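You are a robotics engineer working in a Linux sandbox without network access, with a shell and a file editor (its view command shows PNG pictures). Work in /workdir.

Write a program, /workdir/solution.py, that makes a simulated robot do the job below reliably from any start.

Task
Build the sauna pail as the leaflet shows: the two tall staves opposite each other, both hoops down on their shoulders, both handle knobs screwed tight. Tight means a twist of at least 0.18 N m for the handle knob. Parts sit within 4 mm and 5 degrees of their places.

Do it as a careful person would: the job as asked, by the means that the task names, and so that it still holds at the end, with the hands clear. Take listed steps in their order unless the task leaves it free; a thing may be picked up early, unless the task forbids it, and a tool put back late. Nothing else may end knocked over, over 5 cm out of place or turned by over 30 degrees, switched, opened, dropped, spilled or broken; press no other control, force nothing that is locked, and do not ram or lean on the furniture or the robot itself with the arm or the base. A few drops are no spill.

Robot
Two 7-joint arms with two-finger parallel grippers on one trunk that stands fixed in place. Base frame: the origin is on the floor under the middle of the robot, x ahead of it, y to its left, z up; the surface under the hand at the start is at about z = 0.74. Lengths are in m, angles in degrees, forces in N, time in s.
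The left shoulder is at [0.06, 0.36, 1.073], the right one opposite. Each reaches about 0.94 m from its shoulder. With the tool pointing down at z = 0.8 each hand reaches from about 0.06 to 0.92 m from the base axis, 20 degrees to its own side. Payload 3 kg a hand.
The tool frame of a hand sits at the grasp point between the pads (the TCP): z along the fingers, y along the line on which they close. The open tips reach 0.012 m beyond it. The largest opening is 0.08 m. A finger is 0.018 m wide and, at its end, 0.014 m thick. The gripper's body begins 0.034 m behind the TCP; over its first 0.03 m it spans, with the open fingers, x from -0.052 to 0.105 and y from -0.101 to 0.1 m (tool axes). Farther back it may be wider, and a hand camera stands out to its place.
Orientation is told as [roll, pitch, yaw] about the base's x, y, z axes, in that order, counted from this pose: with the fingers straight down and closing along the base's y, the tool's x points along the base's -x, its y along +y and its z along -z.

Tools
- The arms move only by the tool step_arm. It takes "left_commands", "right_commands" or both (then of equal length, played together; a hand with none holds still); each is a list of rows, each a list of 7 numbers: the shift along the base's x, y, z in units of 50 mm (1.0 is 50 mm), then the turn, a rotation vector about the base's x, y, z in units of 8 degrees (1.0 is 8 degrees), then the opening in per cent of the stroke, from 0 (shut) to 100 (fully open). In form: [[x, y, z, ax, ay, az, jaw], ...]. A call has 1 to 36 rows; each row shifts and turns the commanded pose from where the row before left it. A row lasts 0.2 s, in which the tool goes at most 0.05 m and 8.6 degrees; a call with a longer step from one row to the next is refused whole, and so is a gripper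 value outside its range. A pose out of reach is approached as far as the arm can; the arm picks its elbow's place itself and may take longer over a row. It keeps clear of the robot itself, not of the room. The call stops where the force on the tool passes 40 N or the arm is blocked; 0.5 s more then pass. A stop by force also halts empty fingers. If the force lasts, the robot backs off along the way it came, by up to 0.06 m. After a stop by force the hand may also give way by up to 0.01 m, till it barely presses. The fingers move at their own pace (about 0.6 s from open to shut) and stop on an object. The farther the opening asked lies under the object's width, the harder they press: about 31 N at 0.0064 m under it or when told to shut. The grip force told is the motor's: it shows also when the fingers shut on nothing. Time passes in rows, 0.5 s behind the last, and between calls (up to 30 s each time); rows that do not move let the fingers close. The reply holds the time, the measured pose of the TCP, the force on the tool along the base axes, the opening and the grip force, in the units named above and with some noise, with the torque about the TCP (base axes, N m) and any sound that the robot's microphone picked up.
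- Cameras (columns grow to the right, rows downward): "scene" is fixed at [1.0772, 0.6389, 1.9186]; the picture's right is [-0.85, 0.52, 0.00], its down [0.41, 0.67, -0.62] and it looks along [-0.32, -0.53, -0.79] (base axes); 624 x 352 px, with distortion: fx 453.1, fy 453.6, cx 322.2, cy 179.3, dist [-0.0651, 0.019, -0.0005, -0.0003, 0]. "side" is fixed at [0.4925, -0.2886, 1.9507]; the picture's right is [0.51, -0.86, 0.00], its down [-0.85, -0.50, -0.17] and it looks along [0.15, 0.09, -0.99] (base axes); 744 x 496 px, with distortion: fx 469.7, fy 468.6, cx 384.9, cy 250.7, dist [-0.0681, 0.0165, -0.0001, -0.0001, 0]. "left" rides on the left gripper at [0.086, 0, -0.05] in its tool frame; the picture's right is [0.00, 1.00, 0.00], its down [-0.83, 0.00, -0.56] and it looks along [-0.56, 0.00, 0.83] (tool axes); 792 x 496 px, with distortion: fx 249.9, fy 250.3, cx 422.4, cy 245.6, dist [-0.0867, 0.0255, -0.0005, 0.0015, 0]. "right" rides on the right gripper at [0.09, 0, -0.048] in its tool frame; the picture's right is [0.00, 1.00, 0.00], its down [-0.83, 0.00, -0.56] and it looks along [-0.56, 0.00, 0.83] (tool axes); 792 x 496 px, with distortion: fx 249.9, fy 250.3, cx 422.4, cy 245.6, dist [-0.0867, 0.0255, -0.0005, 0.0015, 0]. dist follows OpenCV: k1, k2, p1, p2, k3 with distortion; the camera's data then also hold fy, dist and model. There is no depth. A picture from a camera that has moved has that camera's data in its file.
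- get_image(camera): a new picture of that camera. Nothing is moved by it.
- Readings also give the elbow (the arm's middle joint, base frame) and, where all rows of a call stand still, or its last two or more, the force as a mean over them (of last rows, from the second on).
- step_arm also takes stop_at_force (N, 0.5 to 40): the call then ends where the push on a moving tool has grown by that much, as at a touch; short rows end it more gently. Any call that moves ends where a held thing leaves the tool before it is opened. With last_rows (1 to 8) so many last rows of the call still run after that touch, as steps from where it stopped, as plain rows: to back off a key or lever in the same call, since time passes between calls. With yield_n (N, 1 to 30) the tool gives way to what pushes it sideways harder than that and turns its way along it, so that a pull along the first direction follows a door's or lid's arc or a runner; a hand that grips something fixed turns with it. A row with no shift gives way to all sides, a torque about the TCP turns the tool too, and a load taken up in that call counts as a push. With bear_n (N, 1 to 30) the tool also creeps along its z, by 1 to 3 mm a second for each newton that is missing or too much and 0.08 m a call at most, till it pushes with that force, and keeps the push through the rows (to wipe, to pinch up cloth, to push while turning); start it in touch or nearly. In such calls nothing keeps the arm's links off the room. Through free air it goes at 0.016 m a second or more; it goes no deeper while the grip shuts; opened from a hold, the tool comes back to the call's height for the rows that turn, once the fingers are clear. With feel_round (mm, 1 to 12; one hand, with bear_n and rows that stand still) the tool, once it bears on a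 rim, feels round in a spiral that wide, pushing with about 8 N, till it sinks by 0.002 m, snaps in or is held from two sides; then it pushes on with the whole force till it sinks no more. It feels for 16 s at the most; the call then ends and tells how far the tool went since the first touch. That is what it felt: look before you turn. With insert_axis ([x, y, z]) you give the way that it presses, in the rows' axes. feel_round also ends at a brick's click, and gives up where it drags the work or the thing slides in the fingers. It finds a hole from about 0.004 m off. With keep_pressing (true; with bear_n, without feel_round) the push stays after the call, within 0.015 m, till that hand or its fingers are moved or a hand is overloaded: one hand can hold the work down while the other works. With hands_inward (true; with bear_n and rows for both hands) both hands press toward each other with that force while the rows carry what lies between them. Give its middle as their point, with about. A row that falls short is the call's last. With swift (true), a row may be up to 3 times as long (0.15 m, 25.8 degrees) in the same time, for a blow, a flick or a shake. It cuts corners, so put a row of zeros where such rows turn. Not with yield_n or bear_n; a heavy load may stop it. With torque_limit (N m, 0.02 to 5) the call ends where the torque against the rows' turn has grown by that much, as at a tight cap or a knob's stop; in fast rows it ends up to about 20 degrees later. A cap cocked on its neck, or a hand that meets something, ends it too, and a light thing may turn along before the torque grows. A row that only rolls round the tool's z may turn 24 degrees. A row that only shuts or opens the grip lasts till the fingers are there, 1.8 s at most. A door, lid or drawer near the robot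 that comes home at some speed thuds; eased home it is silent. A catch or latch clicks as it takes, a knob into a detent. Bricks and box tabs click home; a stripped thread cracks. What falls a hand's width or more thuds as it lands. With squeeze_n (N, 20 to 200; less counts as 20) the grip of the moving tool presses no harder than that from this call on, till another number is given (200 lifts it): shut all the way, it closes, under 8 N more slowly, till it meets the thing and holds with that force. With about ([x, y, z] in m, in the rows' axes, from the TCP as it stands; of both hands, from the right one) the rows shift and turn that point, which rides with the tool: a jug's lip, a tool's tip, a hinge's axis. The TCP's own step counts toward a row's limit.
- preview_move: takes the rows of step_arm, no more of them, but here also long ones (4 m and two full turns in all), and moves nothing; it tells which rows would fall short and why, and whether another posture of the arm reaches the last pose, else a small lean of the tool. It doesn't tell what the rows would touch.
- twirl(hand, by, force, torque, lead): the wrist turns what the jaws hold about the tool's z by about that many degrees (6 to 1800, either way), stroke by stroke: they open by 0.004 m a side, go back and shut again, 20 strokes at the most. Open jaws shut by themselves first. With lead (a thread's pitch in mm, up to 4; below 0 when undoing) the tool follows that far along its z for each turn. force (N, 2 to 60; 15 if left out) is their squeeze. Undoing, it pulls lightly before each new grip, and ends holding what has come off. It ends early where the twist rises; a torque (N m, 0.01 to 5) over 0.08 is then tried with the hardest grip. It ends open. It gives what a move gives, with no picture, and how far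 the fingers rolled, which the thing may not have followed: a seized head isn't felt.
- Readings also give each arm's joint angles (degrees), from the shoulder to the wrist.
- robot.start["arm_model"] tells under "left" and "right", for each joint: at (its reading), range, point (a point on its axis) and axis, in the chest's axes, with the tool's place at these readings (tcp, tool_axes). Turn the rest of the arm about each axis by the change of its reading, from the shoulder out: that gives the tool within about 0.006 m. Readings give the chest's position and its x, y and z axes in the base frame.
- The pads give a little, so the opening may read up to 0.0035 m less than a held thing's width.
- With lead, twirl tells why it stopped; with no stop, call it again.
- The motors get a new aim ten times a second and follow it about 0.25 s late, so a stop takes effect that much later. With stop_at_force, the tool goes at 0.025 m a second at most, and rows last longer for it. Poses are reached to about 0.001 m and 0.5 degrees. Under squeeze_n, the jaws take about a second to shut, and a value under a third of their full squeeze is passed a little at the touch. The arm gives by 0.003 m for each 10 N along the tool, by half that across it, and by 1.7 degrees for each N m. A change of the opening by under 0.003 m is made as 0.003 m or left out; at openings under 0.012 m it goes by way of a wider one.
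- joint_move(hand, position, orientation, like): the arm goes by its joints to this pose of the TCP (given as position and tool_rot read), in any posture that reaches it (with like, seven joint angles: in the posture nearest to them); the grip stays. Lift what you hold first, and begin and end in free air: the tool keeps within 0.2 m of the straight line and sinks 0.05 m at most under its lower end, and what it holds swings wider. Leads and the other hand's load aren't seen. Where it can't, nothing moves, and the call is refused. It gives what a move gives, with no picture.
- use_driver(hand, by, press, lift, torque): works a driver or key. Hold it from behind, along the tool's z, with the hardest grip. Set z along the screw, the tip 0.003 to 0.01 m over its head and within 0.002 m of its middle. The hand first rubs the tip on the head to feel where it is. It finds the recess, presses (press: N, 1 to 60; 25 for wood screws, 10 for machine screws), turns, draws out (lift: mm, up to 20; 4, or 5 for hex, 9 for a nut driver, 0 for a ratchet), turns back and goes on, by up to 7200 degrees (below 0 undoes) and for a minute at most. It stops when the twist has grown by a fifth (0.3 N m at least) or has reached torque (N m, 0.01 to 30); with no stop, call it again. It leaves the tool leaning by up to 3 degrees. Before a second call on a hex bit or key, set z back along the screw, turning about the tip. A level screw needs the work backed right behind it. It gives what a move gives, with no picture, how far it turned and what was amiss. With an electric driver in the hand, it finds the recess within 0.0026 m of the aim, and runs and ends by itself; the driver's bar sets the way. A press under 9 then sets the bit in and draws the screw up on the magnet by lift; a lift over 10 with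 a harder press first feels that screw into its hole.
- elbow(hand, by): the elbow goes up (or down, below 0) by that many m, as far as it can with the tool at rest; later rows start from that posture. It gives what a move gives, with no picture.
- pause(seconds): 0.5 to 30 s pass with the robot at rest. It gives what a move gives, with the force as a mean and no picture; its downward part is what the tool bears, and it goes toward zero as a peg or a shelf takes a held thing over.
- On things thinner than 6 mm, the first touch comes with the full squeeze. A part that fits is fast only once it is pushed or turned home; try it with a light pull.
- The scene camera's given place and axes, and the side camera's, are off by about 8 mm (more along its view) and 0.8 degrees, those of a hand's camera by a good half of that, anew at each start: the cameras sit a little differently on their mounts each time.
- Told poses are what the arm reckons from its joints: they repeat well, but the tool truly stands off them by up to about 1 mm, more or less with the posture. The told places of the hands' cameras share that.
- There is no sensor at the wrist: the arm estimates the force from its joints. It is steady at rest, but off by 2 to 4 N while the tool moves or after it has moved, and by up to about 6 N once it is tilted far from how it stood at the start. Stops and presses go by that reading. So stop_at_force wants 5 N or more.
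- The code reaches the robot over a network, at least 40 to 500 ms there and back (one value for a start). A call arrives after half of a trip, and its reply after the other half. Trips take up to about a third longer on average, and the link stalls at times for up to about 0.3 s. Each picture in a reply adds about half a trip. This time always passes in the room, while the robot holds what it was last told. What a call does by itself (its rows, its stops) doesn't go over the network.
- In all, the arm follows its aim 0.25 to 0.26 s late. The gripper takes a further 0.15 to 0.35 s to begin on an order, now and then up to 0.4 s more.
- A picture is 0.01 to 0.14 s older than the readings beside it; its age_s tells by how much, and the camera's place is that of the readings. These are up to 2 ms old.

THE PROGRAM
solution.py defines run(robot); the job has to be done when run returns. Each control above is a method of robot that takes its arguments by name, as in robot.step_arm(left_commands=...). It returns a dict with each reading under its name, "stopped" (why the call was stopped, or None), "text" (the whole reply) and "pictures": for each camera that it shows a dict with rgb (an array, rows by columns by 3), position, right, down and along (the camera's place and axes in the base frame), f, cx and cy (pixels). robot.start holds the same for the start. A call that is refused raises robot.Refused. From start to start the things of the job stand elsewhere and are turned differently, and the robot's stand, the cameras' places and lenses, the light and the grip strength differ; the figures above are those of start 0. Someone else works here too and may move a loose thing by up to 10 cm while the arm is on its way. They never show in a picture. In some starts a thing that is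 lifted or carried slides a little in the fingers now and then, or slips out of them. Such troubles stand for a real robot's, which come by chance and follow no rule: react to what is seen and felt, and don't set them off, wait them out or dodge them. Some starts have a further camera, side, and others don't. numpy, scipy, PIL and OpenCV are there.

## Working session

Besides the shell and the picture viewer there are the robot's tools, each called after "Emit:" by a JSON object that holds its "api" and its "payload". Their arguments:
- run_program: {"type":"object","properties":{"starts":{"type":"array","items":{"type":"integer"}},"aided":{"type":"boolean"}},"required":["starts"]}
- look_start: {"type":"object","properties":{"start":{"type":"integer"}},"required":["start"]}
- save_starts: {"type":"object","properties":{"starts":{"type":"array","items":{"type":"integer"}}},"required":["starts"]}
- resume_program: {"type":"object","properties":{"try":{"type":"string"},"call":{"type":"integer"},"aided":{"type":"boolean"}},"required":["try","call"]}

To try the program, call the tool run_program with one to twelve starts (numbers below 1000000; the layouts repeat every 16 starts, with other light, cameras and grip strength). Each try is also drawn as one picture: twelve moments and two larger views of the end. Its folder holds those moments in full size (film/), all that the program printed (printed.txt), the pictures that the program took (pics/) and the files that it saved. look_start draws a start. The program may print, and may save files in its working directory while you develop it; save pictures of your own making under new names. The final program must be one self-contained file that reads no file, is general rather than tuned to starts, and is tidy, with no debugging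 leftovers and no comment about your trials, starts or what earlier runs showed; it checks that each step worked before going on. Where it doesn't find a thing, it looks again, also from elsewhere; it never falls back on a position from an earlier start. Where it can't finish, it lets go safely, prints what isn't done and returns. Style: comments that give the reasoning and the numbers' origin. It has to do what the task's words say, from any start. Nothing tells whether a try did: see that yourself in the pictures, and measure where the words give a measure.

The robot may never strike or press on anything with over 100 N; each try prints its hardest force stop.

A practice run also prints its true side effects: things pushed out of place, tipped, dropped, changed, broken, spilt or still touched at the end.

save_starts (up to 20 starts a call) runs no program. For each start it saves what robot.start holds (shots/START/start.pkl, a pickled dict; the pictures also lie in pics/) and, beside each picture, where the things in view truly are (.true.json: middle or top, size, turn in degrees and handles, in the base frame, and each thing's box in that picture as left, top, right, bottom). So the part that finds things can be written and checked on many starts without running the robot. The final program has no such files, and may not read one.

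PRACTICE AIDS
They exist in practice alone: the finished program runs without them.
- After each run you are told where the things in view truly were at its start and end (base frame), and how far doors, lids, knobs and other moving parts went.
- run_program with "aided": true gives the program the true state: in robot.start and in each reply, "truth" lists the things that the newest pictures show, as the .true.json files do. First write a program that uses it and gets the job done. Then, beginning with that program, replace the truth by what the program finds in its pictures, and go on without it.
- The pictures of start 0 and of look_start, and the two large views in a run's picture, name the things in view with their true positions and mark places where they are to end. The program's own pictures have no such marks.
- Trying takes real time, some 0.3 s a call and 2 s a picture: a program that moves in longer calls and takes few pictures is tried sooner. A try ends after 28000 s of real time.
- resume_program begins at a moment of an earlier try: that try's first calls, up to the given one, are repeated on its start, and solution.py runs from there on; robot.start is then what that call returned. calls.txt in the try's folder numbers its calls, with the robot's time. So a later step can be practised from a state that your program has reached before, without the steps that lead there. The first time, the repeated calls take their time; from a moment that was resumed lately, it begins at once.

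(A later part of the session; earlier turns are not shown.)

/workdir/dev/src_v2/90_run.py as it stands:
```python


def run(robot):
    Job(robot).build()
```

```bash
cd /workdir && sed -n 1,290p dev/src/60_job.py
```

```text
# ------------------------------------------------------------------ the job

def stave_grips(tall):
    """Across the thickness near the top, either way round. Leaning the hand over, and gripping
    5 mm off the middle, lets it pass close by a tall stave's neck."""
    x, z, width = (-0.0004, NECK_HEIGHT - 0.009, 0.010) if tall else (0.0006, STAVE_HEIGHT - 0.014, 0.012)
    angles = [(-20, 0), (-30, 0), (-40, 0), (-47, 0), (-53, 0)] if tall else [(0, 0), (-14, 0), (14, 0), (-30, 0.005)]
    return [Grip(tool(-offset * heading(yaw) + (x, 0, z), yaw, lean), width, 0.036, abs(lean) / 60)
            for yaw in (-90, 90) for lean, offset in angles]


def ear_grips(radius, z, leans):
    """The camera is over the hoop's middle, and the hand leans outward."""
    return [Grip(frame(yaw=ear) @ tool((radius, 0, z), 0, lean), 0.0136, 0.04, abs(lean - leans[0]) / 30)
            for ear in (0, 180) for lean in leans]


def wall_grips(radius, z, turns, leans):
    """One finger inside a round wall and one outside."""
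    return [Grip(frame(yaw=turn) @ tool((radius, 0, z), yaw, lean), 0.0025, 0.03, abs(lean) / 60)
            for turn in turns for yaw in (-90, 90) for lean in leans]


def bar_grips(offsets, leans):
    """Across the width; towards an end where the pail leaves no room for the hand in the middle."""
    return [Grip(frame(yaw=yaw) @ tool((x, 0, 0.016 if lean else 0.0135), 0, lean), 0.0256, 0.045, abs(x) / 0.05 + abs(lean) / 40)
            for yaw in (0, 180) for x in offsets for lean in leans]


def knob_grips(leans):
    """With each pad on two lobes."""
    return [Grip(tool((0, 0, 0.017 if lean else 0.015), yaw, lean), 0.029, 0.05, abs(lean) / 40)
            for yaw in range(0, 360, 60) for lean in leans]


# Grips for setting a part in its place, and spare ones for only laying it down elsewhere.
STAVE_GRIPS = {SHORT: stave_grips(False), TALL: stave_grips(True)}
GRIPS = {WIDE_HOOP: ear_grips(0.108, 0.017, (37, 45)),
         NARROW_HOOP: ear_grips(0.0995, 0.0135, (0, 10)),
         LINER: wall_grips(LINER_RADIUS - 0.0015, LINER_HEIGHT + 0.001, range(0, 360, 30), [0]),
         BAR: bar_grips([0], (0, 15)),
         KNOB: knob_grips([0])}
PAST_EARS = [turn for turn in range(0, 360, 15) if abs(wrap(turn, 180)) > 20]
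SPARE_GRIPS = {WIDE_HOOP: wall_grips(0.092, 0.017, PAST_EARS, (0, -30, 30)),
               NARROW_HOOP: wall_grips(0.088, 0.016, PAST_EARS, (0, -30, 30)),
               LINER: wall_grips(LINER_RADIUS - 0.0015, LINER_HEIGHT - 0.003, range(0, 360, 30), (0, -30, 30)),
               BAR: bar_grips((0, -0.03, 0.03, -0.06, 0.06, -0.086, 0.086), (0, -20, 20, -40, 40, 55)),
               KNOB: knob_grips((0, -20, 20, -40, 40, 55))}
# Heights over the bottom on a part's way down. It stops just above each edge that it could catch
# on, and just below where a picture can tell that it has passed. The last height is its seat's.
LEVELS = {WIDE_HOOP: (STUD_HEIGHT + 0.02, STAVE_HEIGHT + 0.01, SHOULDERS[1] + 0.005, SHOULDERS[0]),
          NARROW_HOOP: (STUD_HEIGHT + 0.02, NECK_HEIGHT + 0.005, NECK_HEIGHT - 0.015, STAVE_HEIGHT + 0.005, SHOULDERS[1]),
          LINER: (STUD_HEIGHT + 0.02, NECK_HEIGHT + 0.005, STAVE_HEIGHT + 0.005, STAVE_HEIGHT - 0.03, 0),
          BAR: (STUD_HEIGHT + 0.062, STUD_HEIGHT + 0.017, STUD_HEIGHT + 0.004, STUD_HEIGHT - 0.009, NECK_HEIGHT),
          KNOB: (STUD_HEIGHT + 0.03, STUD_HEIGHT)}
STAVE_LIFT = TENON + STAVE_HEIGHT + 0.02  # takes a tenon over the short staves
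FINGERTIP = 0.012
NEAR_ENOUGH = 0.7  # from the right shoulder; the upright hand reaches 0.79 m
ASKED, TWIST_ERROR = 0.18, 0.02  # N m: the task's twist, and the scatter of its reading
SCREWED = spread((1.5, 1.5, 2), (0.1, 0.1, 10))
TRIES = 5
Way = namedtuple("Way", "cost arm grip seat")


class Job(Bench):
    def __init__(self, robot):
        super().__init__(robot)
        somewhere = frame(TABLE * UP)
        self.pail = Thing("pail", BOTTOM, somewhere)
        self.rack = Thing("rack", RACK, somewhere)
        self.staves = [Thing("short stave", SHORT, slot, self.rack) for slot in RACK_SLOTS]
        self.wide = Thing("wide hoop", WIDE_HOOP, somewhere)
        self.narrow = Thing("narrow hoop", NARROW_HOOP, somewhere)
        self.liner = Thing("liner", LINER, somewhere)
        self.bar = Thing("handle bar", BAR, somewhere)
        self.knobs = [Thing(name, KNOB, somewhere) for name in ("first knob", "second knob")]
        self.parts = [self.wide, self.narrow, self.liner, self.bar] + self.knobs  # in the leaflet's order
        self.done = []
        self.overviews = 0

    @property
    def filled(self):
        """The staves in the pail by their slots' numbers. The tall ones go into 0 and 6."""
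        slots = {round(yaw_of(stave.local) / 30) % 12: stave for stave in self.staves if stave.parent is self.pail}
        return {k: stave for k, stave in slots.items() if stave.rests_on(Place(SLOTS[k], self.pail))}

    def seats(self, part):
        """The part's place in the pail, in each turn that will do. The hoops' ears stand square to the handle."""
        level = LEVELS[part.shape][-1]
        if part in self.knobs:
            return [Place(SLOTS[6 * self.knobs.index(part)] @ frame(level * UP), self.pail)]
        yaws = {LINER: range(0, 360, 30), BAR: (0, 180)}.get(part.shape, (-90, 90))
        return [Place(frame((BOTTOM_HEIGHT + level) * UP, yaw), self.pail) for yaw in yaws]

    # -------------------------------------------------------------- finding the parts

    def overview(self):
        """Pictures of the table from above everything on it, with the hand turned three ways.
        Each further time they are taken from other places."""
        side, views = (0, 1, -1)[self.overviews % 3], []
        self.overviews += 1
        for x, y, yaw in OVERVIEW:
            self.right.go((tool((x - 0.04 * side, y + 0.07 * side, 1.11), yaw + 20 * side), FREE), rest=1)
            views.append(self.right.look())
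        return views

    def find_parts(self):
        self.things = []
        for arm in (self.left, self.right):
            arm.step(arm.rows([(shifted(arm.pose, (1.12 - arm.position[2]) * UP), FREE)]))
        self.park(self.left)
        views = self.overview()
        # The camera's mount is unknown so far: find the bottom in one picture, then fit both to all.
        if not any(self.search(self.pail, [view], freedom=spread((10, 10, 8), (0.5, 0.5, 10))) for view in views):
            raise Trouble("the pail's bottom is not to be seen")
        self.pail.pose = on_table(self.pail.pose)
        self.things.append(self.pail)
        for count in range(1, len(views) + 1):
            fit(self.pail, views[:count], self.things, reach=0.012, calibrate=True)
        self.things += [self.rack] + self.staves
        for stave in self.staves:
            stave.name, stave.shape = "short stave", SHORT
        if not self.search(self.rack, views):
            raise Trouble("the rack is not to be seen")
        for stave in sorted(self.staves, key=lambda stave: self.neck_seen(stave, views))[-2:]:
            stave.name, stave.shape = "tall stave", TALL
        for part in [self.liner, self.wide, self.narrow, self.bar] + self.knobs:
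            if not self.search(part, views):
                raise Trouble(f"the {part.name} is not to be seen")
            self.things.append(part)
        self.top = bare_table(views, self.things)
        if not self.calibrate(self.right, self.pail, [(180, -20), (70, 0), (-50, -25)], views):
            raise Trouble("the pictures of the pail's bottom don't agree")

    def neck_seen(self, stave, views):
        neck = Thing("neck", NECK, stave.pose)
        return match([neck], views, self.things + [neck])[0]

    def calibrate(self, arm, thing, angles, views=()):
        """Close looks at a thing's slots from several sides tell how the camera sits on the hand."""
        views, before = list(views) + self.views_of(arm, thing.position, angles, 0.13), (arm.mount, thing.pose)
        for reach in (0.015, 0.005):
            thing.pose = on_table(thing.pose)
            fit(thing, views, self.things, reach=reach, calibrate=True)
        # Each picture has to agree: the thing may have been moved between two of them.
        shares = [share for share, count in (match([thing], [view], self.things) for view in views) if count >= FEW]
        say('shares', np.round(shares, 2))
        arm.calibrated = len(shares) >= 3 and min(shares) >= SURE
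        if not arm.calibrated:
            arm.mount, thing.pose = before
        return arm.calibrated

    def use(self, arm):
        """Gets an arm ready to work. The two arms' readings disagree by up to 3 mm, so each goes
        by its own camera."""
        self.park(self.left if arm is self.right else self.right)
        if not arm.calibrated and not self.calibrate(arm, self.rack, [(0, 0), (90, -15), (-90, -15), (-170, 0)]):
            self.seek(self.use(self.right), self.rack)
            raise Trouble("the pictures of the rack don't agree")
        return arm

    # -------------------------------------------------------------- planning

    def sites(self):
        return [Thing("stave", TALL if k % 6 == 0 else SHORT, slot, self.pail) for k, slot in enumerate(SLOTS)]

    def plan_staves(self):
        """The cheapest (stave, grip, slot) sequence in the leaflet's order, or None. Whether a grip
        can be used depends on which staves stand near it then, in the rack and in the pail."""
        arm, filled = self.right, self.filled
        sites = self.sites() + [stave for stave in self.staves if stave not in filled.values()]
        room, ways = Room(sites + [t for t in self.things if t not in self.staves]), {}
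        for k, site in enumerate(sites):
            for n, grip in enumerate(STAVE_GRIPS[site.shape] if k not in filled else []):
                rise = 0.08 if site.shape is TALL and k < 12 else STAVE_LIFT
                gaps, cost = self.column(arm, site.pose @ grip.pose, grip.opening, room, rise)
                outside = shifted(site.pose @ frame((0.01 * (k < 12), 0, 0)) @ grip.pose, rise * UP)
                if gaps is not None and gaps[len(sites):].min() > SNUG and arm.posture(outside):
                    ways[k, n] = cost + grip.cost, {m for m in range(len(sites)) if m != k and gaps[m] < SNUG}
        moves = {}
        for (source, n), (slot, m) in itertools.product(ways, ways):
            if slot < 12 <= source and n == m and sites[source].shape is sites[slot].shape:
                (one, beside), (two, near) = ways[source, n], ways[slot, n]
                moves.setdefault((source, slot), []).append((one + two, n, (beside | near) - {source, slot}))
        known = {}

        def best(taken):
            empty = [[k for k in ks if k not in taken] for ks in ((0, 6), range(1, 6), range(7, 12))]
            slots = empty[0] or next((side for side in empty[1:] if 0 < len(side) < 5), empty[1] + empty[2])
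            if slots and taken not in known:
                known[taken] = np.inf, None
                for source, slot in itertools.product(taken, slots):
                    free = [(cost, n) for cost, n, blocks in moves.get((source, slot), []) if taken.isdisjoint(blocks)]
                    if free:
                        cost, n = min(free)
                        after, rest = best(taken ^ {source, slot})
                        cost += after + 0.5 * ({(slot - 1) % 12, (slot + 1) % 12} <= taken)  # a tight fit
                        if cost < known[taken][0]:
                            known[taken] = cost, [(sites[source], STAVE_GRIPS[sites[source].shape][n], slot)] + rest
            return known[taken] if slots else (0.0, [])

        return best(frozenset(filled) | frozenset(range(12, len(sites))))[1]

    def room_for(self, part):
        """The other things as they will stand when the part's turn has come."""
        earlier = self.parts[:self.parts.index(part)]
        seated = [Thing(t.name, t.shape, self.seats(t)[0].pose) for t in earlier]
        return Room(self.sites() + seated + [t for t in self.things if t not in self.staves + earlier + [part]])

    def ways(self, part):
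        """The ways of holding the part in its place. The knobs are left to the right arm."""
        room, levels = self.room_for(part), LEVELS[part.shape]
        arms = [self.right] if part in self.knobs else [self.right, self.left]
        for arm, grip, seat in itertools.product(arms, GRIPS[part.shape], self.seats(part)):
            cost = self.effort(arm, seat.pose, grip, room, levels[0] - levels[-1])
            if cost < np.inf:
                yield Way(cost + (arm is self.left), arm, grip, seat)

    def cheapest(self, ways, pose, room):
        """Of the ways, the best one for also having the hand on the thing at that pose, or None."""
        best, least = None, np.inf
        for way in sorted(ways, key=lambda way: way.cost):
            cost = way.cost + self.effort(way.arm, pose, way.grip, room) if way.cost < least else np.inf
            if cost < least:
                best, least = way, cost
        return best

    def choose_handle(self):
        """Numbers the slots so that the whole job can be done where the bottom is. The tall staves
        best stand 25 degrees left of the right arm's line of reach: then its last joint has room
        for all the others."""
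        start, away = self.pail.pose, (self.pail.position - self.right.shoulder)[:2]
        turns = sorted(range(0, 360, 30), key=lambda turn: abs(wrap(yaw_of(start) + turn - bearing(away) - 25)))
        for turn in turns[:3] if np.linalg.norm(away) < NEAR_ENOUGH + 0.005 else []:
            self.pail.pose = start @ frame(yaw=turn)
            if all(any(self.ways(part)) for part in self.parts) and self.plan_staves():
                return True
        self.pail.pose = start
        return False

    # -------------------------------------------------------------- making room

    def choose_site(self):
        """The least shift of the bottom after which the job can be done, small things aside."""
        start, small = self.pail.pose, [self.bar] + self.knobs
        room = self.room([self.pail] + small)
        poses = (pose for pose in self.free_places(self.pail, pitch=0.0125, despite=small)
                 if np.linalg.norm((pose[:3, 3] - self.right.shoulder)[:2]) < NEAR_ENOUGH
                 and room.gaps([(BOTTOM, placed(start, p)) for p in np.linspace(start[:3, 3], pose[:3, 3], 8)[2:]]).min() > 0)
        for pose in itertools.chain([start], itertools.islice(poses, 60)):
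            self.pail.pose = placed(start, pose[:3, 3])
            good = self.choose_handle()
            self.pail.pose = placed(self.pail.pose, start[:3, 3])
            if good:
                return (pose - start)[:3, 3] * (1, 1, 0)
        raise Trouble("there is no place for the pail within reach")

    def prepare(self):
        """Once the pail stands, it can't be drawn nearer, nor can the hand get at small things close to it."""
        shift = self.choose_site()
        for part in [self.bar] + self.knobs:
            self.make_room(part, shift)
        if shift.any():
            self.draw(self.pail, shift)
            if not self.choose_handle():
                raise Trouble("the pail's bottom did not follow")

    def draw(self, thing, shift):
        """Slides a flat thing along under two fingertips."""
        arm, room = self.right, self.room([thing])
        away = (thing.position - arm.shoulder) * (1, 1, 0)
        spot = thing.position - np.clip(np.linalg.norm(away) - 0.75, 0, 0.06) * unit(away) + (thing.shape.high[2] + FINGERTIP) * UP
        grips = [Grip(inverse(thing.pose) @ tool(spot, bearing(away) + turn), 0, 0.06, abs(turn) / 180) for turn in range(-180, 180, 30)]
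        way = self.cheapest([Way(self.effort(arm, thing.pose, grip, room), arm, grip, None) for grip in grips],
                            shifted(thing.pose, shift), room)
        if way is None:
            raise Trouble(f"the {thing.name} is out of reach")
        arm.opening = way.grip.opening
        self.travel(arm, shifted(thing.pose @ way.grip.pose, 0.025 * UP))
        self.confirm(arm, thing, [arm.look()])
        # The arm gives 3 mm for 10 N, which is more than the bottom weighs; 2 mm are for errors.
        pose = shifted(thing.pose @ way.grip.pose, -0.005 * UP)
        arm.go((pose, FINE), (shifted(pose, shift), FINE), rest=1)
        thing.pose = shifted(thing.pose, shift)
        arm.go((shifted(arm.pose, 0.1 * UP), NEAR), rest=1)
        views = [arm.look()]
        if not self.track(thing, views, reach=0.008):
            self.confirm(arm, thing, views)
```

```bash
cd /workdir && sed -n 290,560p dev/src/60_job.py; cat dev/src/90_run.py
```

```text
            self.confirm(arm, thing, views)

    def make_room(self, part, shift=np.zeros(3)):
        """Gives the way to take the part and seat it when its turn has come and the pail is shifted
        by so much, or None. If there will be none as it lies, it is laid down elsewhere now."""
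        self.pail.pose = shifted(self.pail.pose, shift)
        ways, then = list(self.ways(part)), self.room_for(part)
        self.pail.pose = shifted(self.pail.pose, -shift)

        def way_from(pose):
            in_the_way = shift.any() and then.gaps([(part.shape, pose)]).min() < SNUG
            return None if in_the_way else self.cheapest(ways, pose, then)

        if ways and way_from(part.pose) is None:
            now = self.room([part])
            spares = [Way(self.effort(arm, part.pose, grip, now) + (arm is self.left), arm, grip, None)
                      for arm in (self.right, self.left) for grip in SPARE_GRIPS[part.shape]]
            spares = [way for way in spares if way.cost < np.inf]
            turns = [0] if part.shape in (KNOB, LINER) else range(-90, 90, 15)
            for pose in self.free_places(part, turns) if spares else []:
                # With a margin, as it won't lie exactly there.
                if all(way_from(shifted(pose, 0.008 * heading(angle))) for angle in (0, 120, 240)):
                    spare = self.cheapest(spares, pose, now)
                    if spare:
                        self.pick(self.use(spare.arm), part, spare.grip, Place(pose))
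                        self.put_down(spare.arm, Place(pose))
                        break
        return way_from(part.pose)

    # -------------------------------------------------------------- the leaflet's steps

    def next_stave(self):
        if not self.filled:
            self.prepare()
        plan = self.plan_staves()
        if plan is None:
            raise Trouble("the staves are out of reach")
        stave, grip, slot = plan[0]
        arm, seat = self.use(self.right), Place(SLOTS[slot], self.pail)
        self.pick(arm, stave, grip, seat, STAVE_LIFT)
        # The staves are wedges: 6 mm further out there are 3 mm more between the neighbours.
        self.lower(arm, seat, [(0.006, 0, 0.06 if stave.shape is TALL else STAVE_LIFT), (0.006, 0, TENON + 0.006)])

    def fetch(self, part):
        way = self.make_room(part)
        if way is None:
            raise Trouble(f"the {part.name} is out of reach")
        self.pick(self.use(way.arm), part, way.grip, way.seat)
        return way.arm, way.seat

    def seated(self, part):
        return any(part.rests_on(seat) for seat in self.seats(part))

    def set_part(self, part):
        """A hoop, the liner or the bar."""
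        if not self.seated(part):
            arm, seat = self.fetch(part)
            stops = [(0, 0, level - LEVELS[part.shape][-1]) for level in LEVELS[part.shape][:-1]]
            if part is self.bar:
                height = stops.pop(0)[2]
                one, two = self.survey(arm, seat, [(0, side, height) for side in (0.048, -0.048)], (0, 6))
                seat = Place(frame((*(one + two)[:2] / 2, seat.local[2, 3]), yaw_of(seat.local) + bearing(one - two)), self.pail)
            self.lower(arm, seat, stops, surveyed=part is self.bar)
        # The hand's camera has not seen a hoop go down the last part of the way.
        if part in (self.wide, self.narrow):
            self.sits(part, part.place, self.side_views(self.use(self.right)))
            if not self.seated(part):
                raise Trouble(f"the {part.name} is not down on its shoulder")
        self.done.append(part)

    def side_views(self, arm):
        """The pail from the robot's side, along the handle and across it."""
        yaws = sorted((yaw_of(self.pail.pose) + turn for turn in range(0, 360, 90)), key=lambda yaw: abs(wrap(yaw - 40)))
        return self.views_of(arm, self.pail.position, [(yaw, -25) for yaw in yaws[:2]], 0.2, back=0.19)

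    def survey(self, arm, seat, offsets, slots):
        """Gives the studs' tips in the pail's frame. The tall staves have some play, and the held
        thing hides their studs: so it is moved to either side, and each stave's lean is measured."""
        views = []
        for offset in offsets:
            self.travel(arm, self.holding(arm, seat, offset))
            views.append(self.watch(arm, seat))
        self.confirm(arm, self.pail, views)
        for slot in slots:
            self.track(self.filled[slot], views, LEANING, start=self.pail.pose @ SLOTS[slot])
        return [carry(self.filled[slot].local, STUD_HEIGHT * UP) for slot in slots]

    def start_knob(self, knob, slot):
        """Sets the knob on its stud, and keeps the fingers shut on it."""
        arm, seat = self.fetch(knob)
        turn = tool_angles(arm.grip.pose)[0]  # taken off, so that the camera is over the pail's middle
        seat = Place(seat.local @ frame(yaw=-turn), self.pail)
        tip, = self.survey(arm, seat, [carry(frame(yaw=turn), (-0.015, side, 0.02)) for side in (0.035, -0.035)], [slot])
        seat = Place(placed(seat.local, tip), self.pail)
        self.travel(arm, self.holding(arm, seat, (0, 0, 0.008)))
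        # The stud enters the thread by 3 mm, which shows against a first touch beside the hole.
        heights = []
        for x, y, _ in [(*0.006 * heading(turn + 90)[:2], 0)] + NUDGES:
            self.watch(arm, seat)
            arm.go((self.holding(arm, seat, (x, y, 0.004)), FINE), rest=1)
            arm.touch(*(self.holding(arm, seat, (x, y, z)) for z in (0.003, -0.006)))
            arm.step(arm.still(4), bear_n=6)
            heights.append((knob.position - seat.position)[2])
            say('knob touch', delta(seat.pose, knob.pose))
            if heights[-1] < heights[0] - 0.0015:
                knob.place, arm.held = Place(inverse(self.pail.pose) @ knob.pose, self.pail), None
                return
            arm.go((shifted(arm.pose, 0.008 * UP), FINE), rest=1)
        raise Trouble(f"the {knob.name} won't go on its stud")

    def grip_knob(self, knob):
        """Comes down round a knob on its stud, with the last joint near the middle of its range."""
        arm = self.right
        yaw = tool_angles(arm.pose)[0] + arm.sense * (arm.joints[6] - arm.last_joint.mean()) + 45
        pose = tool(knob.position + 0.0155 * UP, yaw_of(knob.pose) + 60 * round((yaw - yaw_of(knob.pose)) / 60))
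        arm.opening = 0.044
        self.travel(arm, shifted(pose, 0.015 * UP))
        arm.go((pose, FINE))

    def find_knob(self, knob, seat):
        """Lets go of a knob and sees how far down its stud it is."""
        arm = self.right
        arm.set_opening(0.044)
        arm.go((shifted(arm.pose, 0.015 * UP), FINE), rest=1)
        views, found = [arm.look()], []
        if not self.track(self.pail, views, reach=0.008):
            self.confirm(arm, self.pail, views)
        for rise, yaw in itertools.product((0, 0.003, 0.006), (0, 20, 40)):
            knob.local = seat.local @ frame(rise * UP, yaw)
            fit(knob, views, self.things, SCREWED, 0.003)
            found.append((match([knob], views, self.things)[0] - 10 * rise, knob.local))
        share, knob.local = max(found, key=lambda result: result[0])
        say('knob seen', round(share, 2), delta(seat.pose, knob.pose))
        if share < 0.5:
            arm.held = knob
            arm.lose()

    def set_knob(self, knob):
        arm, slot = self.right, 6 * self.knobs.index(knob)
        if knob.parent is self.pail:
            self.grip_knob(knob)
        else:
            self.start_knob(knob, slot)
        seat = Place(self.filled[slot].local @ frame((NECK_HEIGHT + BAR_HEIGHT) * UP), self.pail)
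        # Six turns of an M6 thread, in calls of about a minute; never on till the fingertips are on the bar.
        for _ in range(6):
            reply = arm.read(self.robot.twirl(hand=arm.name, by=1800, force=15, torque=0.12, lead=1.0))
            if reply["stopped"] or (arm.position - seat.position)[2] < FINGERTIP:
                break
        self.find_knob(knob, seat)
        if knob.excess(seat) > 0.003:
            raise Trouble(f"the {knob.name} is not down on the bar")
        twist = self.tighten(knob)
        self.find_knob(knob, seat)
        if twist < ASKED + 1.5 * TWIST_ERROR:
            raise Trouble(f"the {knob.name} is not tight")
        self.done.append(knob)

    def tighten(self, knob):
        """Strokes of 6 degrees, each with a new grip, till one of them takes the twist asked for
        with a safe margin. Gives the highest twist that the knob has taken."""
        arm, best = self.right, 0.0
        self.grip_knob(knob)
        height = arm.position[2]
        for _ in range(12):
            arm.set_opening(0.0)
            # By its own weight the pail would turn along from 0.2 N m on; aiming 3 mm lower adds 10 N.
            arm.step([[0, 0, -0.003 / 0.05, 0, 0, 0, 0]] + [[0, 0, 0, 0, 0, -3 / 8, 0]] * 2 + arm.still(1))
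            # The reading's error changes by 0.1 N m as the arm moves, but not as the fingers let go.
            loaded = arm.twist
            arm.set_opening(0.044)
            best = max(best, loaded - arm.twist)
            say('stroke', round(loaded - arm.twist, 2))
            if best >= ASKED + 3.5 * TWIST_ERROR:
                break
            arm.go((shifted(arm.pose, (height - arm.position[2]) * UP), FINE))
        return best

    def inspect(self):
        """A last look at the whole pail. Gives the parts that it shows out of their places."""
        views = self.side_views(self.use(self.right))
        return [part for part in self.parts[:4] if self.sits(part, part.place, views) and not self.seated(part)]

    # -------------------------------------------------------------- when something goes wrong

    def put_back(self, arm):
        if arm.source.parent is None:
            self.put_down(arm, arm.source)
        else:
            self.lower(arm, arm.source, [(0, 0, STAVE_LIFT), (0, 0, TENON + 0.006)])

    def locate(self, arm):
        """Finds what has slipped out: where it came from or where it was to go, or else on the table."""
        thing, below = arm.lost, arm.lost.place
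        arm.set_opening(arm.grip.opening)
        for place in (arm.source, arm.target):
            if place.parent is not None and thing.shape is not KNOB and np.linalg.norm((place.position - below.position)[:2]) < 0.05:
                thing.place = place
                top = place.position + thing.shape.high[2] * UP
                views = self.side_views(arm) if thing in (self.wide, self.narrow) else self.views_of(arm, top, [(0, 0), (90, 0)], 0.08)
                if self.sits(thing, place, views):
                    break
        else:
            thing.place = below
            if thing.shape not in APPEARANCE or not self.seek(arm, thing):
                raise Trouble(f"the {thing.name} is not to be found")
        arm.lost = None

    def attempt(self, step, *arguments):
        """Each try at a step begins with empty hands, and with every thing's place known."""
        for tries_left in reversed(range(TRIES)):
            try:
                for arm in (self.left, self.right):
                    if arm.held is not None:
                        self.put_back(arm)
                    if arm.lost is not None:
                        self.locate(arm)
                return step(*arguments)
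            except (Trouble, self.robot.Refused) as trouble:
                if not tries_left:
                    raise Trouble(str(trouble)) from trouble

    def finish(self):
        """Sets down what is still held, and takes both hands clear."""
        for arm in (self.left, self.right):
            for place in itertools.islice(self.free_places(arm.held), 0, 40, 8) if arm.held else []:
                with suppress(Trouble, self.robot.Refused):
                    if arm.held is not None:
                        self.put_down(arm, Place(place))
            with suppress(Trouble, self.robot.Refused):
                arm.held = None
                arm.set_opening(max(arm.opening, 0.04))
                self.park(arm)

    # -------------------------------------------------------------- the order of work

    def build(self):
        if not self.right.calibrated:
            self.attempt(self.find_parts)
        while len(self.filled) < 12:
            self.attempt(self.next_stave)
        for part in self.parts:
            if part not in self.done:
                self.attempt(self.set_knob if part in self.knobs else self.set_part, part)
        for part in self.attempt(self.inspect):
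            self.done.remove(part)

    def undone(self):
        missing = 12 - len(self.filled)
        return [f"{missing} of the staves"] * (missing > 0) + [f"the {part.name}" for part in self.parts if part not in self.done]


def run(robot):
    job = Job(robot)
    try:
        job.build()
    except Trouble as trouble:
        print(f"Stopped: {trouble}.")
    finally:
        job.finish()
    undone = job.undone()
    print(f"Not done: {', '.join(undone)}." if undone else "The pail is built.")
```

```bash
cd /workdir && cat dev/src/30_vision.py; cat dev/lg.sh dev/ov.py dev/lib.py dev/build.py; ls dev
```

```text
# ------------------------------------------------------------------ vision
# Things are found roughly by their colour against the blue table, then exactly by laying their
# model's outline on the edges in the pictures.

class View:
    """One picture of a hand's camera."""

    def __init__(self, picture, arm):
        self.arm, self.lens = arm, picture
        self.told, self.tool = camera_pose(picture), arm.pose
        self.hand = [Thing("hand", shape, pose) for shape, pose in arm.hand_bodies(arm.pose, arm.width)]
        self.rgb = cv2.GaussianBlur(picture["rgb"].astype(np.float32), (0, 0), 0.7)
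        self.carved = None

    @property
    def pose(self):
        return self.told @ self.arm.mount

    def project(self, points):
        """Pixels (column, row) of points in the base frame, by OpenCV's lens model."""
        local = carry(inverse(self.pose), points)
        x, y = np.moveaxis(np.clip(local[..., :2] / np.maximum(local[..., 2:], 1e-3), -3, 3), -1, 0)
        k1, k2, p1, p2, k3 = self.lens["dist"]
        r2 = x * x + y * y
        gain = 1 + r2 * (k1 + r2 * (k2 + r2 * k3))
        return np.stack([self.lens["f"] * (x * gain + 2 * p1 * x * y + p2 * (r2 + 2 * x * x)) + self.lens["cx"],
                         self.lens["fy"] * (y * gain + 2 * p2 * x * y + p1 * (r2 + 2 * y * y)) + self.lens["cy"]], -1)

    def shows(self, points):
        """Which points are in the picture, short of its border and of the gripper's body, which
        fills the last tenth of the rows."""
        pixels = self.project(points)
        rows, columns = self.rgb.shape[:2]
        ahead = carry(inverse(self.pose), points)[..., 2] > 0.02
        return ahead & (pixels > 6).all(axis=-1) & (pixels < (columns - 6, rows - 6)).all(axis=-1)

    def outline(self, group, things):
        """The visible samples of the group's outlines and hole rims: point, tangent, outward
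        direction, and what lies beyond (TABLE_BEYOND...)."""
        eye, found = self.pose[:3, 3], []
        for thing in group:
            shape, pose = thing.shape, self.pose_of(thing)
            rays = shape.points - carry(inverse(pose), eye)
            front = [(rays * side).sum(axis=1) < 0 for side in (shape.one, shape.two)]
            keep = np.where(shape.hole, front[0], front[0] != front[1])
            outward = unit(np.cross(shape.tangents, rays))
            outward *= np.sign((outward * (shape.one + shape.two)).sum(axis=1))[:, None]
            outward[shape.hole] = shape.two[shape.hole]
            kind = np.where(shape.hole, HOLE_BEYOND, LIGHT_BEYOND if shape is LINER else TABLE_BEYOND)
            found.append(np.c_[carry(pose, shape.points), shape.tangents @ pose[:3, :3].T, outward @ pose[:3, :3].T, kind][keep])
        found = np.vstack(found)
        found = found[self.shows(found[:, :3])]
        # Rays that pass beside a sample tell whether it is hidden and what it stands against, then
        # whether it borders on a mere crack, and last whether it only just peeps out from behind something.
        others = [t for t in things if t not in group]
        for among, aside, least in ((things, 0.0006, 0.006), (things, 0.0025, 0.006), (others, -0.002, -0.001)):
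            room = Room([Thing(t.name, t.shape, self.pose_of(t)) for t in among] + self.hand)
            rays, hole = found[:, :3] + aside * found[:, 6:9] - eye, found[:, 9] == HOLE_BEYOND
            beyond = (room.first_hit(eye, rays) - 1) * np.linalg.norm(rays, axis=1)
            if aside > 0:
                landing = eye[:2] + rays[:, :2] * (TABLE - eye[2]) / np.minimum(rays[:, 2:], -1e-6)
                free = np.isinf(beyond) & ((landing > TABLE_TOP[0]) & (landing < TABLE_TOP[1])).all(axis=1)
                found[~(free | hole), 9] = THING_BEYOND
            found = found[beyond > np.where(hole, -0.001, least)]
        # An edge that is seen end on gets no more say than the pixels that it covers.
        found = found[np.unique(self.project(found[:, :3]) // 2, axis=0, return_index=True)[1]]
        return found[:, :3], found[:, 3:6], found[:, 6:9], found[:, 9].astype(int)

    def pose_of(self, thing):
        """Where a thing is in this picture: a held one has moved on with the hand since."""
        return self.tool @ thing.local if thing.parent is self.arm else thing.pose

    def edges(self, points, tangents, outward, kind, reach):
        """Seeks the edge within `reach` across each sample. Gives how far off it lies (px), how
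        the sample's pixel follows its point (px per m), and the edge's contrast."""
        pixels = self.project(points)
        along = unit(self.project(points + 1e-4 * tangents) - pixels)
        across = np.c_[-along[:, 1], along[:, 0]]
        slope = np.stack([((self.project(points + step) - pixels) * across).sum(axis=1)
                          for step in 1e-4 * np.eye(3)], axis=1) / 1e-4
        sense = np.sign((slope * outward).sum(axis=1))[:, None]
        across, slope = across * sense, slope * sense
        step = np.maximum(np.linalg.norm(slope, axis=1) * reach, 2.0) / 10
        offsets = step[:, None] * np.arange(-11, 12)
        half = np.maximum(step, 1.0)[:, None]
        inner, outer = (sample(self.rgb, pixels[:, None] + (offsets + s * half)[..., None] * across[:, None])
                        for s in (-1, 1))
        change = outer - inner
        # From wood to the table the colour turns bluer, which it doesn't to a shaded face.
        # A hole is simply darker, and whatever lies round the black liner is lighter or bluer.
        light = np.linalg.norm(inner[..., ::2], axis=2).mean(axis=1, keepdims=True) + 10
        bluer = (outer[..., 2] * inner[..., 0] - inner[..., 2] * outer[..., 0]) / light + 0.1 * change[..., 2]
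        contrast = np.choose(kind[:, None], [bluer, -0.5 * change[..., 0], 0.3 * np.linalg.norm(change, axis=2),
                                             change.mean(axis=2) + np.abs(change[..., 2] - change[..., 0])])
        middle = contrast[:, 1:-1]
        peaks = (middle >= contrast[:, :-2]) & (middle > contrast[:, 2:])
        best = np.argmax(peaks * middle * np.exp(-0.005 * np.arange(-10, 11) ** 2), axis=1)
        each = np.arange(len(best))
        a, b, c = (contrast[each, best + k] for k in range(3))
        off = step * (best - 10 + np.clip(0.5 * (a - c) / np.minimum(a - 2 * b + c, -1e-6), -0.5, 0.5))
        return off, slope, b * peaks[each, best]

    def materials(self):
        """Per pixel, from 0 to 1: not the table (or hidden by the hand), wood or copper, black."""
        if self.carved is None:
            # The table is the bluest thing at its height; its colour takes out the camera's cast.
            spots = np.dstack([GRID, np.full(GRID.shape[:2], TABLE)])[::8, ::8]
            red, _, blue = sample(self.rgb, self.project(spots))[self.shows(spots)].T + 5
            ratio = np.percentile(blue / red, 80)
            light = np.median(blue[blue / red > 0.95 * ratio])
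            red, blue = self.rgb[..., 0] * ratio / 1.36, self.rgb[..., 2]
            hue = (blue - red) / (blue + red + 20)  # 0.14 on the table, 0 on grey, under -0.15 on wood
            warm, dark = np.clip((-0.06 - hue) / 0.1, 0, 1), np.clip((0.55 - blue / light) / 0.15, 0, 1)
            solid, black = np.maximum(np.clip((0.08 - hue) / 0.05, 0, 1), dark), dark * (1 - warm)
            self.carved = cv2.dilate(np.dstack([solid, warm, black]).astype(np.float32), np.ones((3, 3)))
            for part in self.hand:
                corners = carry(part.pose, part.shape.skin)
                corners = self.project(corners[self.shows(corners)]).astype(np.int32)
                if len(corners):
                    hull = cv2.convexHull(corners)
                    cv2.fillConvexPoly(self.carved, hull, (1, 0, 0))
                    cv2.polylines(self.carved, [hull], True, (1, 0, 0), 15)
        return self.carved


TABLE_BEYOND, HOLE_BEYOND, THING_BEYOND, LIGHT_BEYOND = range(4)
WARM, BLACK = 1, 2
FAINT = 5.0  # grey levels; the cameras' grain stays under this


def camera_pose(picture):
    pose = frame(picture["position"])
    pose[:3, :3] = Rotation.from_matrix(np.array([picture[k] for k in ("right", "down", "along")]).T).as_matrix()
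    return pose


def sample(image, pixels, outside=0):
    pixels = pixels.astype(np.float32)
    return cv2.remap(image, pixels[..., 0], pixels[..., 1], cv2.INTER_LINEAR, borderValue=outside)


def spread(shift, turn):
    """How far a pose may be off, as one standard deviation: three shifts in mm, three turns in degrees."""
    return np.r_[np.array(shift) / 1000, np.radians(turn)]


STANDING = spread((10, 10, 0.5), (0.1, 0.1, 10))
MOUNT = spread((8, 8, 8), (0.5, 0.5, 0.5))  # after the robot's description


def fit(thing, views, things, freedom=STANDING, reach=0.004, pivot=None, calibrate=False):
    """Moves the thing, with what rests on it, till its outline lies on the pictures' edges. It turns
    about the pivot (else its own origin). With `calibrate` the camera's mount is fitted too."""
    group = [t for t in things if thing in (t, t.parent)]
    pivot = thing.pose if pivot is None else pivot
    scale = np.r_[freedom, MOUNT if calibrate else []]
    total = np.zeros(len(scale))

    def levers(points, slope, about):
        return np.c_[slope @ about[:3, :3], np.cross(points - about[:3, 3], slope) @ about[:3, :3]]

    for now in np.geomspace(reach, 0.001, 3 + int(reach / 0.002)):
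        rows, offs, weights, widths = [], [], [], []
        for view in views:
            points, tangents, outward, kind = view.outline(group, things)
            if len(points):
                off, slope, contrast = view.edges(points, tangents, outward, kind, now)
                rows.append(np.c_[levers(points, slope, pivot), -levers(points, slope, view.pose)][:, :len(scale)])
                offs.append(off)
                weights.append(np.clip(contrast / FAINT - 1, 0, 1) * np.where(kind == THING_BEYOND, 0.4, 1))
                widths.append(np.maximum(0.5, np.linalg.norm(slope, axis=1) * now / 4))
        if not rows:
            return
        rows, offs, weights, widths = (np.concatenate(a) for a in (rows, offs, weights, widths))
        rows = rows * scale
        # Neighbouring samples share their errors: all count as no more than 80 independent ones.
        weights = weights * min(1, 80 * len(views) / (weights.sum() + 1e-9))
        step = np.zeros(len(scale))
        for _ in range(12):
            weighted = rows.T * (weights / (widths ** 2 + (offs - rows @ step) ** 2))  # Cauchy's weights
            step = np.linalg.solve(weighted @ rows + np.eye(len(scale)), weighted @ offs - total)
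        total += step
        step = step * scale
        thing.pose = pivot @ twist(step[:6]) @ inverse(pivot) @ thing.pose
        pivot = pivot @ twist(step[:6])
        if calibrate:
            views[0].arm.mount = views[0].arm.mount @ twist(step[6:])


def match(group, views, things):
    """The share of the group's visible outline that has an edge on it, and the number of samples.
    Edges against other things count less, as they may be faint, or be the other thing's."""
    good = count = 0
    for view in views:
        points, tangents, outward, kind = view.outline(group, things)
        if len(points):
            off, slope, contrast = view.edges(points, tangents, outward, kind, 0.002)
            weights = np.where(kind == THING_BEYOND, 0.25, 1)
            near = np.abs(off) < np.maximum(1.5, 0.0012 * np.linalg.norm(slope, axis=1))
            good += weights @ (near & (contrast > 1.5 * FAINT))
            count += weights.sum()
    return good / max(count, 1), count


CELL = 0.002
GRID = np.stack(np.meshgrid(np.arange(0.35, 1.1, CELL), np.arange(-0.85, 0.55, CELL), indexing="ij"), axis=-1)


def filled(views, points, material):
    """For each point, how surely no picture shows the table through it, and how surely it is then
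    filled by that material."""
    solid, like = 1.0, 0.0
    for view in views:
        values = sample(view.materials(), np.where(view.shows(points)[..., None], view.project(points), -9), (1, 0, 0))
        solid, like = np.minimum(solid, values[..., 0]), np.maximum(like, values[..., material])
    return solid, solid * like


def bare_table(views, things):
    """The cells of GRID that have nothing on them but these things, and lie 12 mm from all else."""
    points = np.dstack([GRID, np.full(GRID.shape[:2], TABLE)])
    bare = (filled(views, points, WARM)[0] < 0.5) | inside(things, points + 0.002 * UP, 0.012)
    bare = cv2.morphologyEx(bare.astype(np.uint8), cv2.MORPH_CLOSE, np.ones((15, 15)))  # what they hide
    return cv2.erode(bare, np.ones((13, 13)), borderValue=0)


def candidates(group, views, material, yaws, others, count=4):
    """The likeliest poses of a group on the table, as it would stand if turned by one of the yaws
    and shifted. Two level cuts through it are matched against what the pictures leave filled."""
    origin = group[0].position * (1, 1, 0)
    corners = np.vstack([carry(t.pose, t.shape.corners) for t in group]) - origin
    size = int(np.linalg.norm(corners[:, :2], axis=1).max() / CELL) + 9
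    patch = CELL * (np.moveaxis(np.indices((2 * size + 1,) * 2), 0, -1) - size)
    shadow = np.zeros(patch.shape[:2], np.uint8)
    for thing in group:
        for solid in thing.shape.solids:
            cells = np.round((carry(thing.pose, solid) - origin)[:, 1::-1] / CELL + size).astype(np.int32)
            cv2.fillConvexPoly(shadow, cv2.convexHull(cells), 1)
    away = cv2.distanceTransform(1 - shadow, cv2.DIST_L2, 3) * CELL
    ring = (away > 0.004) & (away < 0.014)
    scores, pairs = 0, []
    for share in (0.3, 0.9):
        z = TABLE + share * (corners[:, 2].max() - TABLE)
        points = np.dstack([GRID, np.full(GRID.shape[:2], z)])
        cut = inside(group, np.dstack([patch, np.full(patch.shape[:2], z)]) + origin, 0.0012)
        solid, like = filled(views, points, material) * ~inside(others, points, 0.003)
        pairs += [(like, cut / cut.sum()), (solid, ring / -ring.sum())]
    for seen, template in pairs:
        turned = (cv2.warpAffine(template, cv2.getRotationMatrix2D((size, size), yaw, 1), template.shape) for yaw in yaws)
        scores = scores + np.array([cv2.filter2D(seen.astype(np.float32), -1, t) for t in turned])
    best, poses = scores.max(axis=0), []
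    for _ in range(count):
        cell = np.unravel_index(best.argmax(), best.shape)
        if best[cell] < 0.2:  # a perfect match makes 2
            break
        poses.append(frame((*GRID[cell], 0), yaws[scores[:, cell[0], cell[1]].argmax()]) @ shifted(group[0].pose, -origin))
        best[np.linalg.norm(GRID - GRID[cell], axis=2) < 0.025] = 0
    return poses


def inside(things, points, margin):
    flat, found = points.reshape(-1, 3), np.zeros(points[..., 0].size, bool)
    for thing in things:
        local = carry(inverse(thing.pose), flat)
        near = ((local > thing.shape.low - margin) & (local < thing.shape.high + margin)).all(axis=1)
        if near.any():
            found[near] |= thing.shape.distance(local[near]) < margin
    return found.reshape(points.shape[:-1])
#!/bin/bash
# lg.sh [run] : compact log
d=/workdir/runs/$1; [ -d "$d" ] || d=$(ls -d /workdir/runs/${1:-}* | tail -1)
sed -e "s/\(left\|right\) joints allow a turn about the tool's z of: \[[-0-9., ]*\]\( | \)\?//g; s/stops so far: [0-9]*, the hardest at [0-9]* N\( | \)\?//" $d/log.txt | grep -v -e '^ *$' -e get_image -e '^ *stopped in row' | sed -e 's/np.float64//g; s/step_arm //; s/ stop=None//; s/ M=\[[^]]*\]//; s/ {} / /; s/array//g; s/  */ /g; s/stopped in row/row/; s/ (\(left\|right\) hand)//; s/the force on the tool changed by.*/TOUCH/; s/; the commanded pose.*//; s/{.stop_at_force.: 8}/touch/; s/ q=\[[^]]*\]//; s/\[ /[/g; s/ \]/]/g'
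# ov.py name run start n[,n..] [run start n ...]: overlays of all known things, in the state before each look's fit
import sys; exec(open('/workdir/dev/lib.py').read())
a=sys.argv[2:]; ims=[]; sc=1.2
if a[0].startswith('x'): sc=float(a.pop(0)[1:])
for r,s,ns in zip(a[0::3],a[1::3],a[2::3]):
    for n in ns.split(','):
        J,v=loadlook((int(r),int(s)),int(n)); im=overlay(v,J.things,J.things,sc); cv2.putText(im,f'{r}/{s}/{n}',(5,20),0,.6,(255,255,0),2); ims.append(im)
save(sys.argv[1],ims,2 if len(ims)>1 else 1)
# dev only: load the sources and fake a robot for offline work
import glob, pickle, time, json
SRC=''.join(open(f).read() for f in sorted(glob.glob('/workdir/dev/src/*.py')))
exec(compile(SRC,'solution','exec'))
class Fake:
    def __init__(s,k): s.start=pickle.load(open(f'/workdir/shots/{k}/start.pkl','rb'))
def oldview(arm,run,tag,width=0.08):
    p=list(pickle.load(open(f'{run}/{tag}.pkl','rb'))['pictures'].values())[0]
    arm.pose=camera_pose(p)@inverse(arm.camera); arm.width=width
    return View(p,arm)
def overlay(view,group,things,scale=2,crop=True):
    P,T,O,K=view.outline(group,things); im=cv2.resize(view.lens['rgb'],None,fx=scale,fy=scale,interpolation=cv2.INTER_CUBIC)
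    if len(P):
        off,slope,c=view.edges(P,T,O,K,0.002); u=(view.project(P)+.5)*scale-.5
        ok=(np.abs(off)<np.maximum(1.5,0.0012*np.linalg.norm(slope,axis=1)))&(c>1.5*FAINT)
        for p,g,k in zip(u,ok,K): cv2.circle(im,(int(round(p[0])),int(round(p[1]))),1,((0,255,0) if k!=2 else (0,255,255)) if g else ((255,0,0) if k!=2 else (255,0,255)),-1)
    return np.ascontiguousarray(im[::-1,::-1])
def save(name,ims,ncol=2):
    H=max(i.shape[0] for i in ims); W=max(i.shape[1] for i in ims)
    ims=[np.pad(i,((0,H-i.shape[0]),(0,W-i.shape[1]),(0,0))) for i in ims]
    while len(ims)%ncol: ims.append(ims[0]*0)
    cv2.imwrite(f'/workdir/v/{name}.png',np.vstack([np.hstack(ims[i:i+ncol]) for i in range(0,len(ims),ncol)])[...,::-1])
def show(t): return f"{t.name} {np.round(t.position*1e3,1)} yaw {yaw_of(t.pose):.1f} tilt {tilt_of(t.pose):.1f}"
_dbg=open('/workdir/dev/debug.py').read()
exec(_dbg[_dbg.index('SHAPES ='):_dbg.index('class Pick')]); exec(_dbg[_dbg.index('def plain'):_dbg.index('def checkpoint')]); exec(_dbg[_dbg.index('def delta'):_dbg.index('SHAPES =')])
def rundir(n): return glob.glob(f'/workdir/runs/{int(n):03d}_*')[0] if isinstance(n,int) else f'/workdir/runs/{n[0]:03d}_start{n[1]}'
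def loadlook(run,n,job=None):
    d=pickle.load(open(f'{rundir(run)}/look_{n:03d}.pkl','rb')); d['lens']['rgb']=cv2.imdecode(d['lens']['rgb'],1)
    J=job or Job(Fake(0))
    if job is None: restore(J,d['state'])
    A=getattr(J,d['arm']); keep=A.pose,A.width; st=d['state']['A'][d['arm']]; A.pose,A.width=st['pose'][1],st['width'][1]
    v=View(d['lens'],A)
    if job is not None: A.pose,A.width=keep
    return J,v
def loadstate(run,n):
    J=Job(Fake(0)); restore(J,pickle.load(open(f'{rundir(run)}/state_{n:03d}.pkl','rb'))); return J
def looks(run): return sorted(int(f[-7:-4]) for f in glob.glob(rundir(run)+'/look_*.pkl'))
# usage: build.py final | dev [main.py] [run_folder call]
import sys,glob,pickle,base64,re,shutil
src=''.join(open(f).read() for f in sorted(glob.glob('/workdir/dev/src/*.py')))
if sys.argv[1]!='final':
    args=sys.argv[2:]; src+=open('/workdir/dev/debug.py').read()
    if args and args[0].endswith('.py'): src+=open(args.pop(0)).read()
    res=None
    if args:
        st=pickle.load(open(f'{args[0]}/state_{int(args[1]):03d}.pkl','rb'))
        first=pickle.load(open('/workdir/shots/0/start.pkl','rb'))
        for p in first['pictures'].values(): p.pop('rgb')
        res=base64.b64encode(pickle.dumps((st,first,int(args[1])))).decode()
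    src+=f'\nRESUME = {res!r}\n'
compile(src,'solution.py','exec'); open('/workdir/solution.py','w').write(src)
base.py
build.py
cal0.py
cal1.py
cal2.py
corrL0.npy
corrR0.npy
corrR0b.npy
debug.py
e1.py
e2.py
ed.py
geo.py
kin.py
lg.sh
lib.py
m1.py
m2.py
m3.py
m4.py
m5.py
m6.py
m7.py
m8.py
mock.py
old_job.txt
ov.py
pfit.py
reg.py
shapefit.py
shapefit2.py
show.py
src
src_v1
src_v2
src_v3
t1.py
t10.py
t11.py
t2.py
t3.py
t4.py
t5.py
t6.py
t7.py
t8.py
t9.py
```

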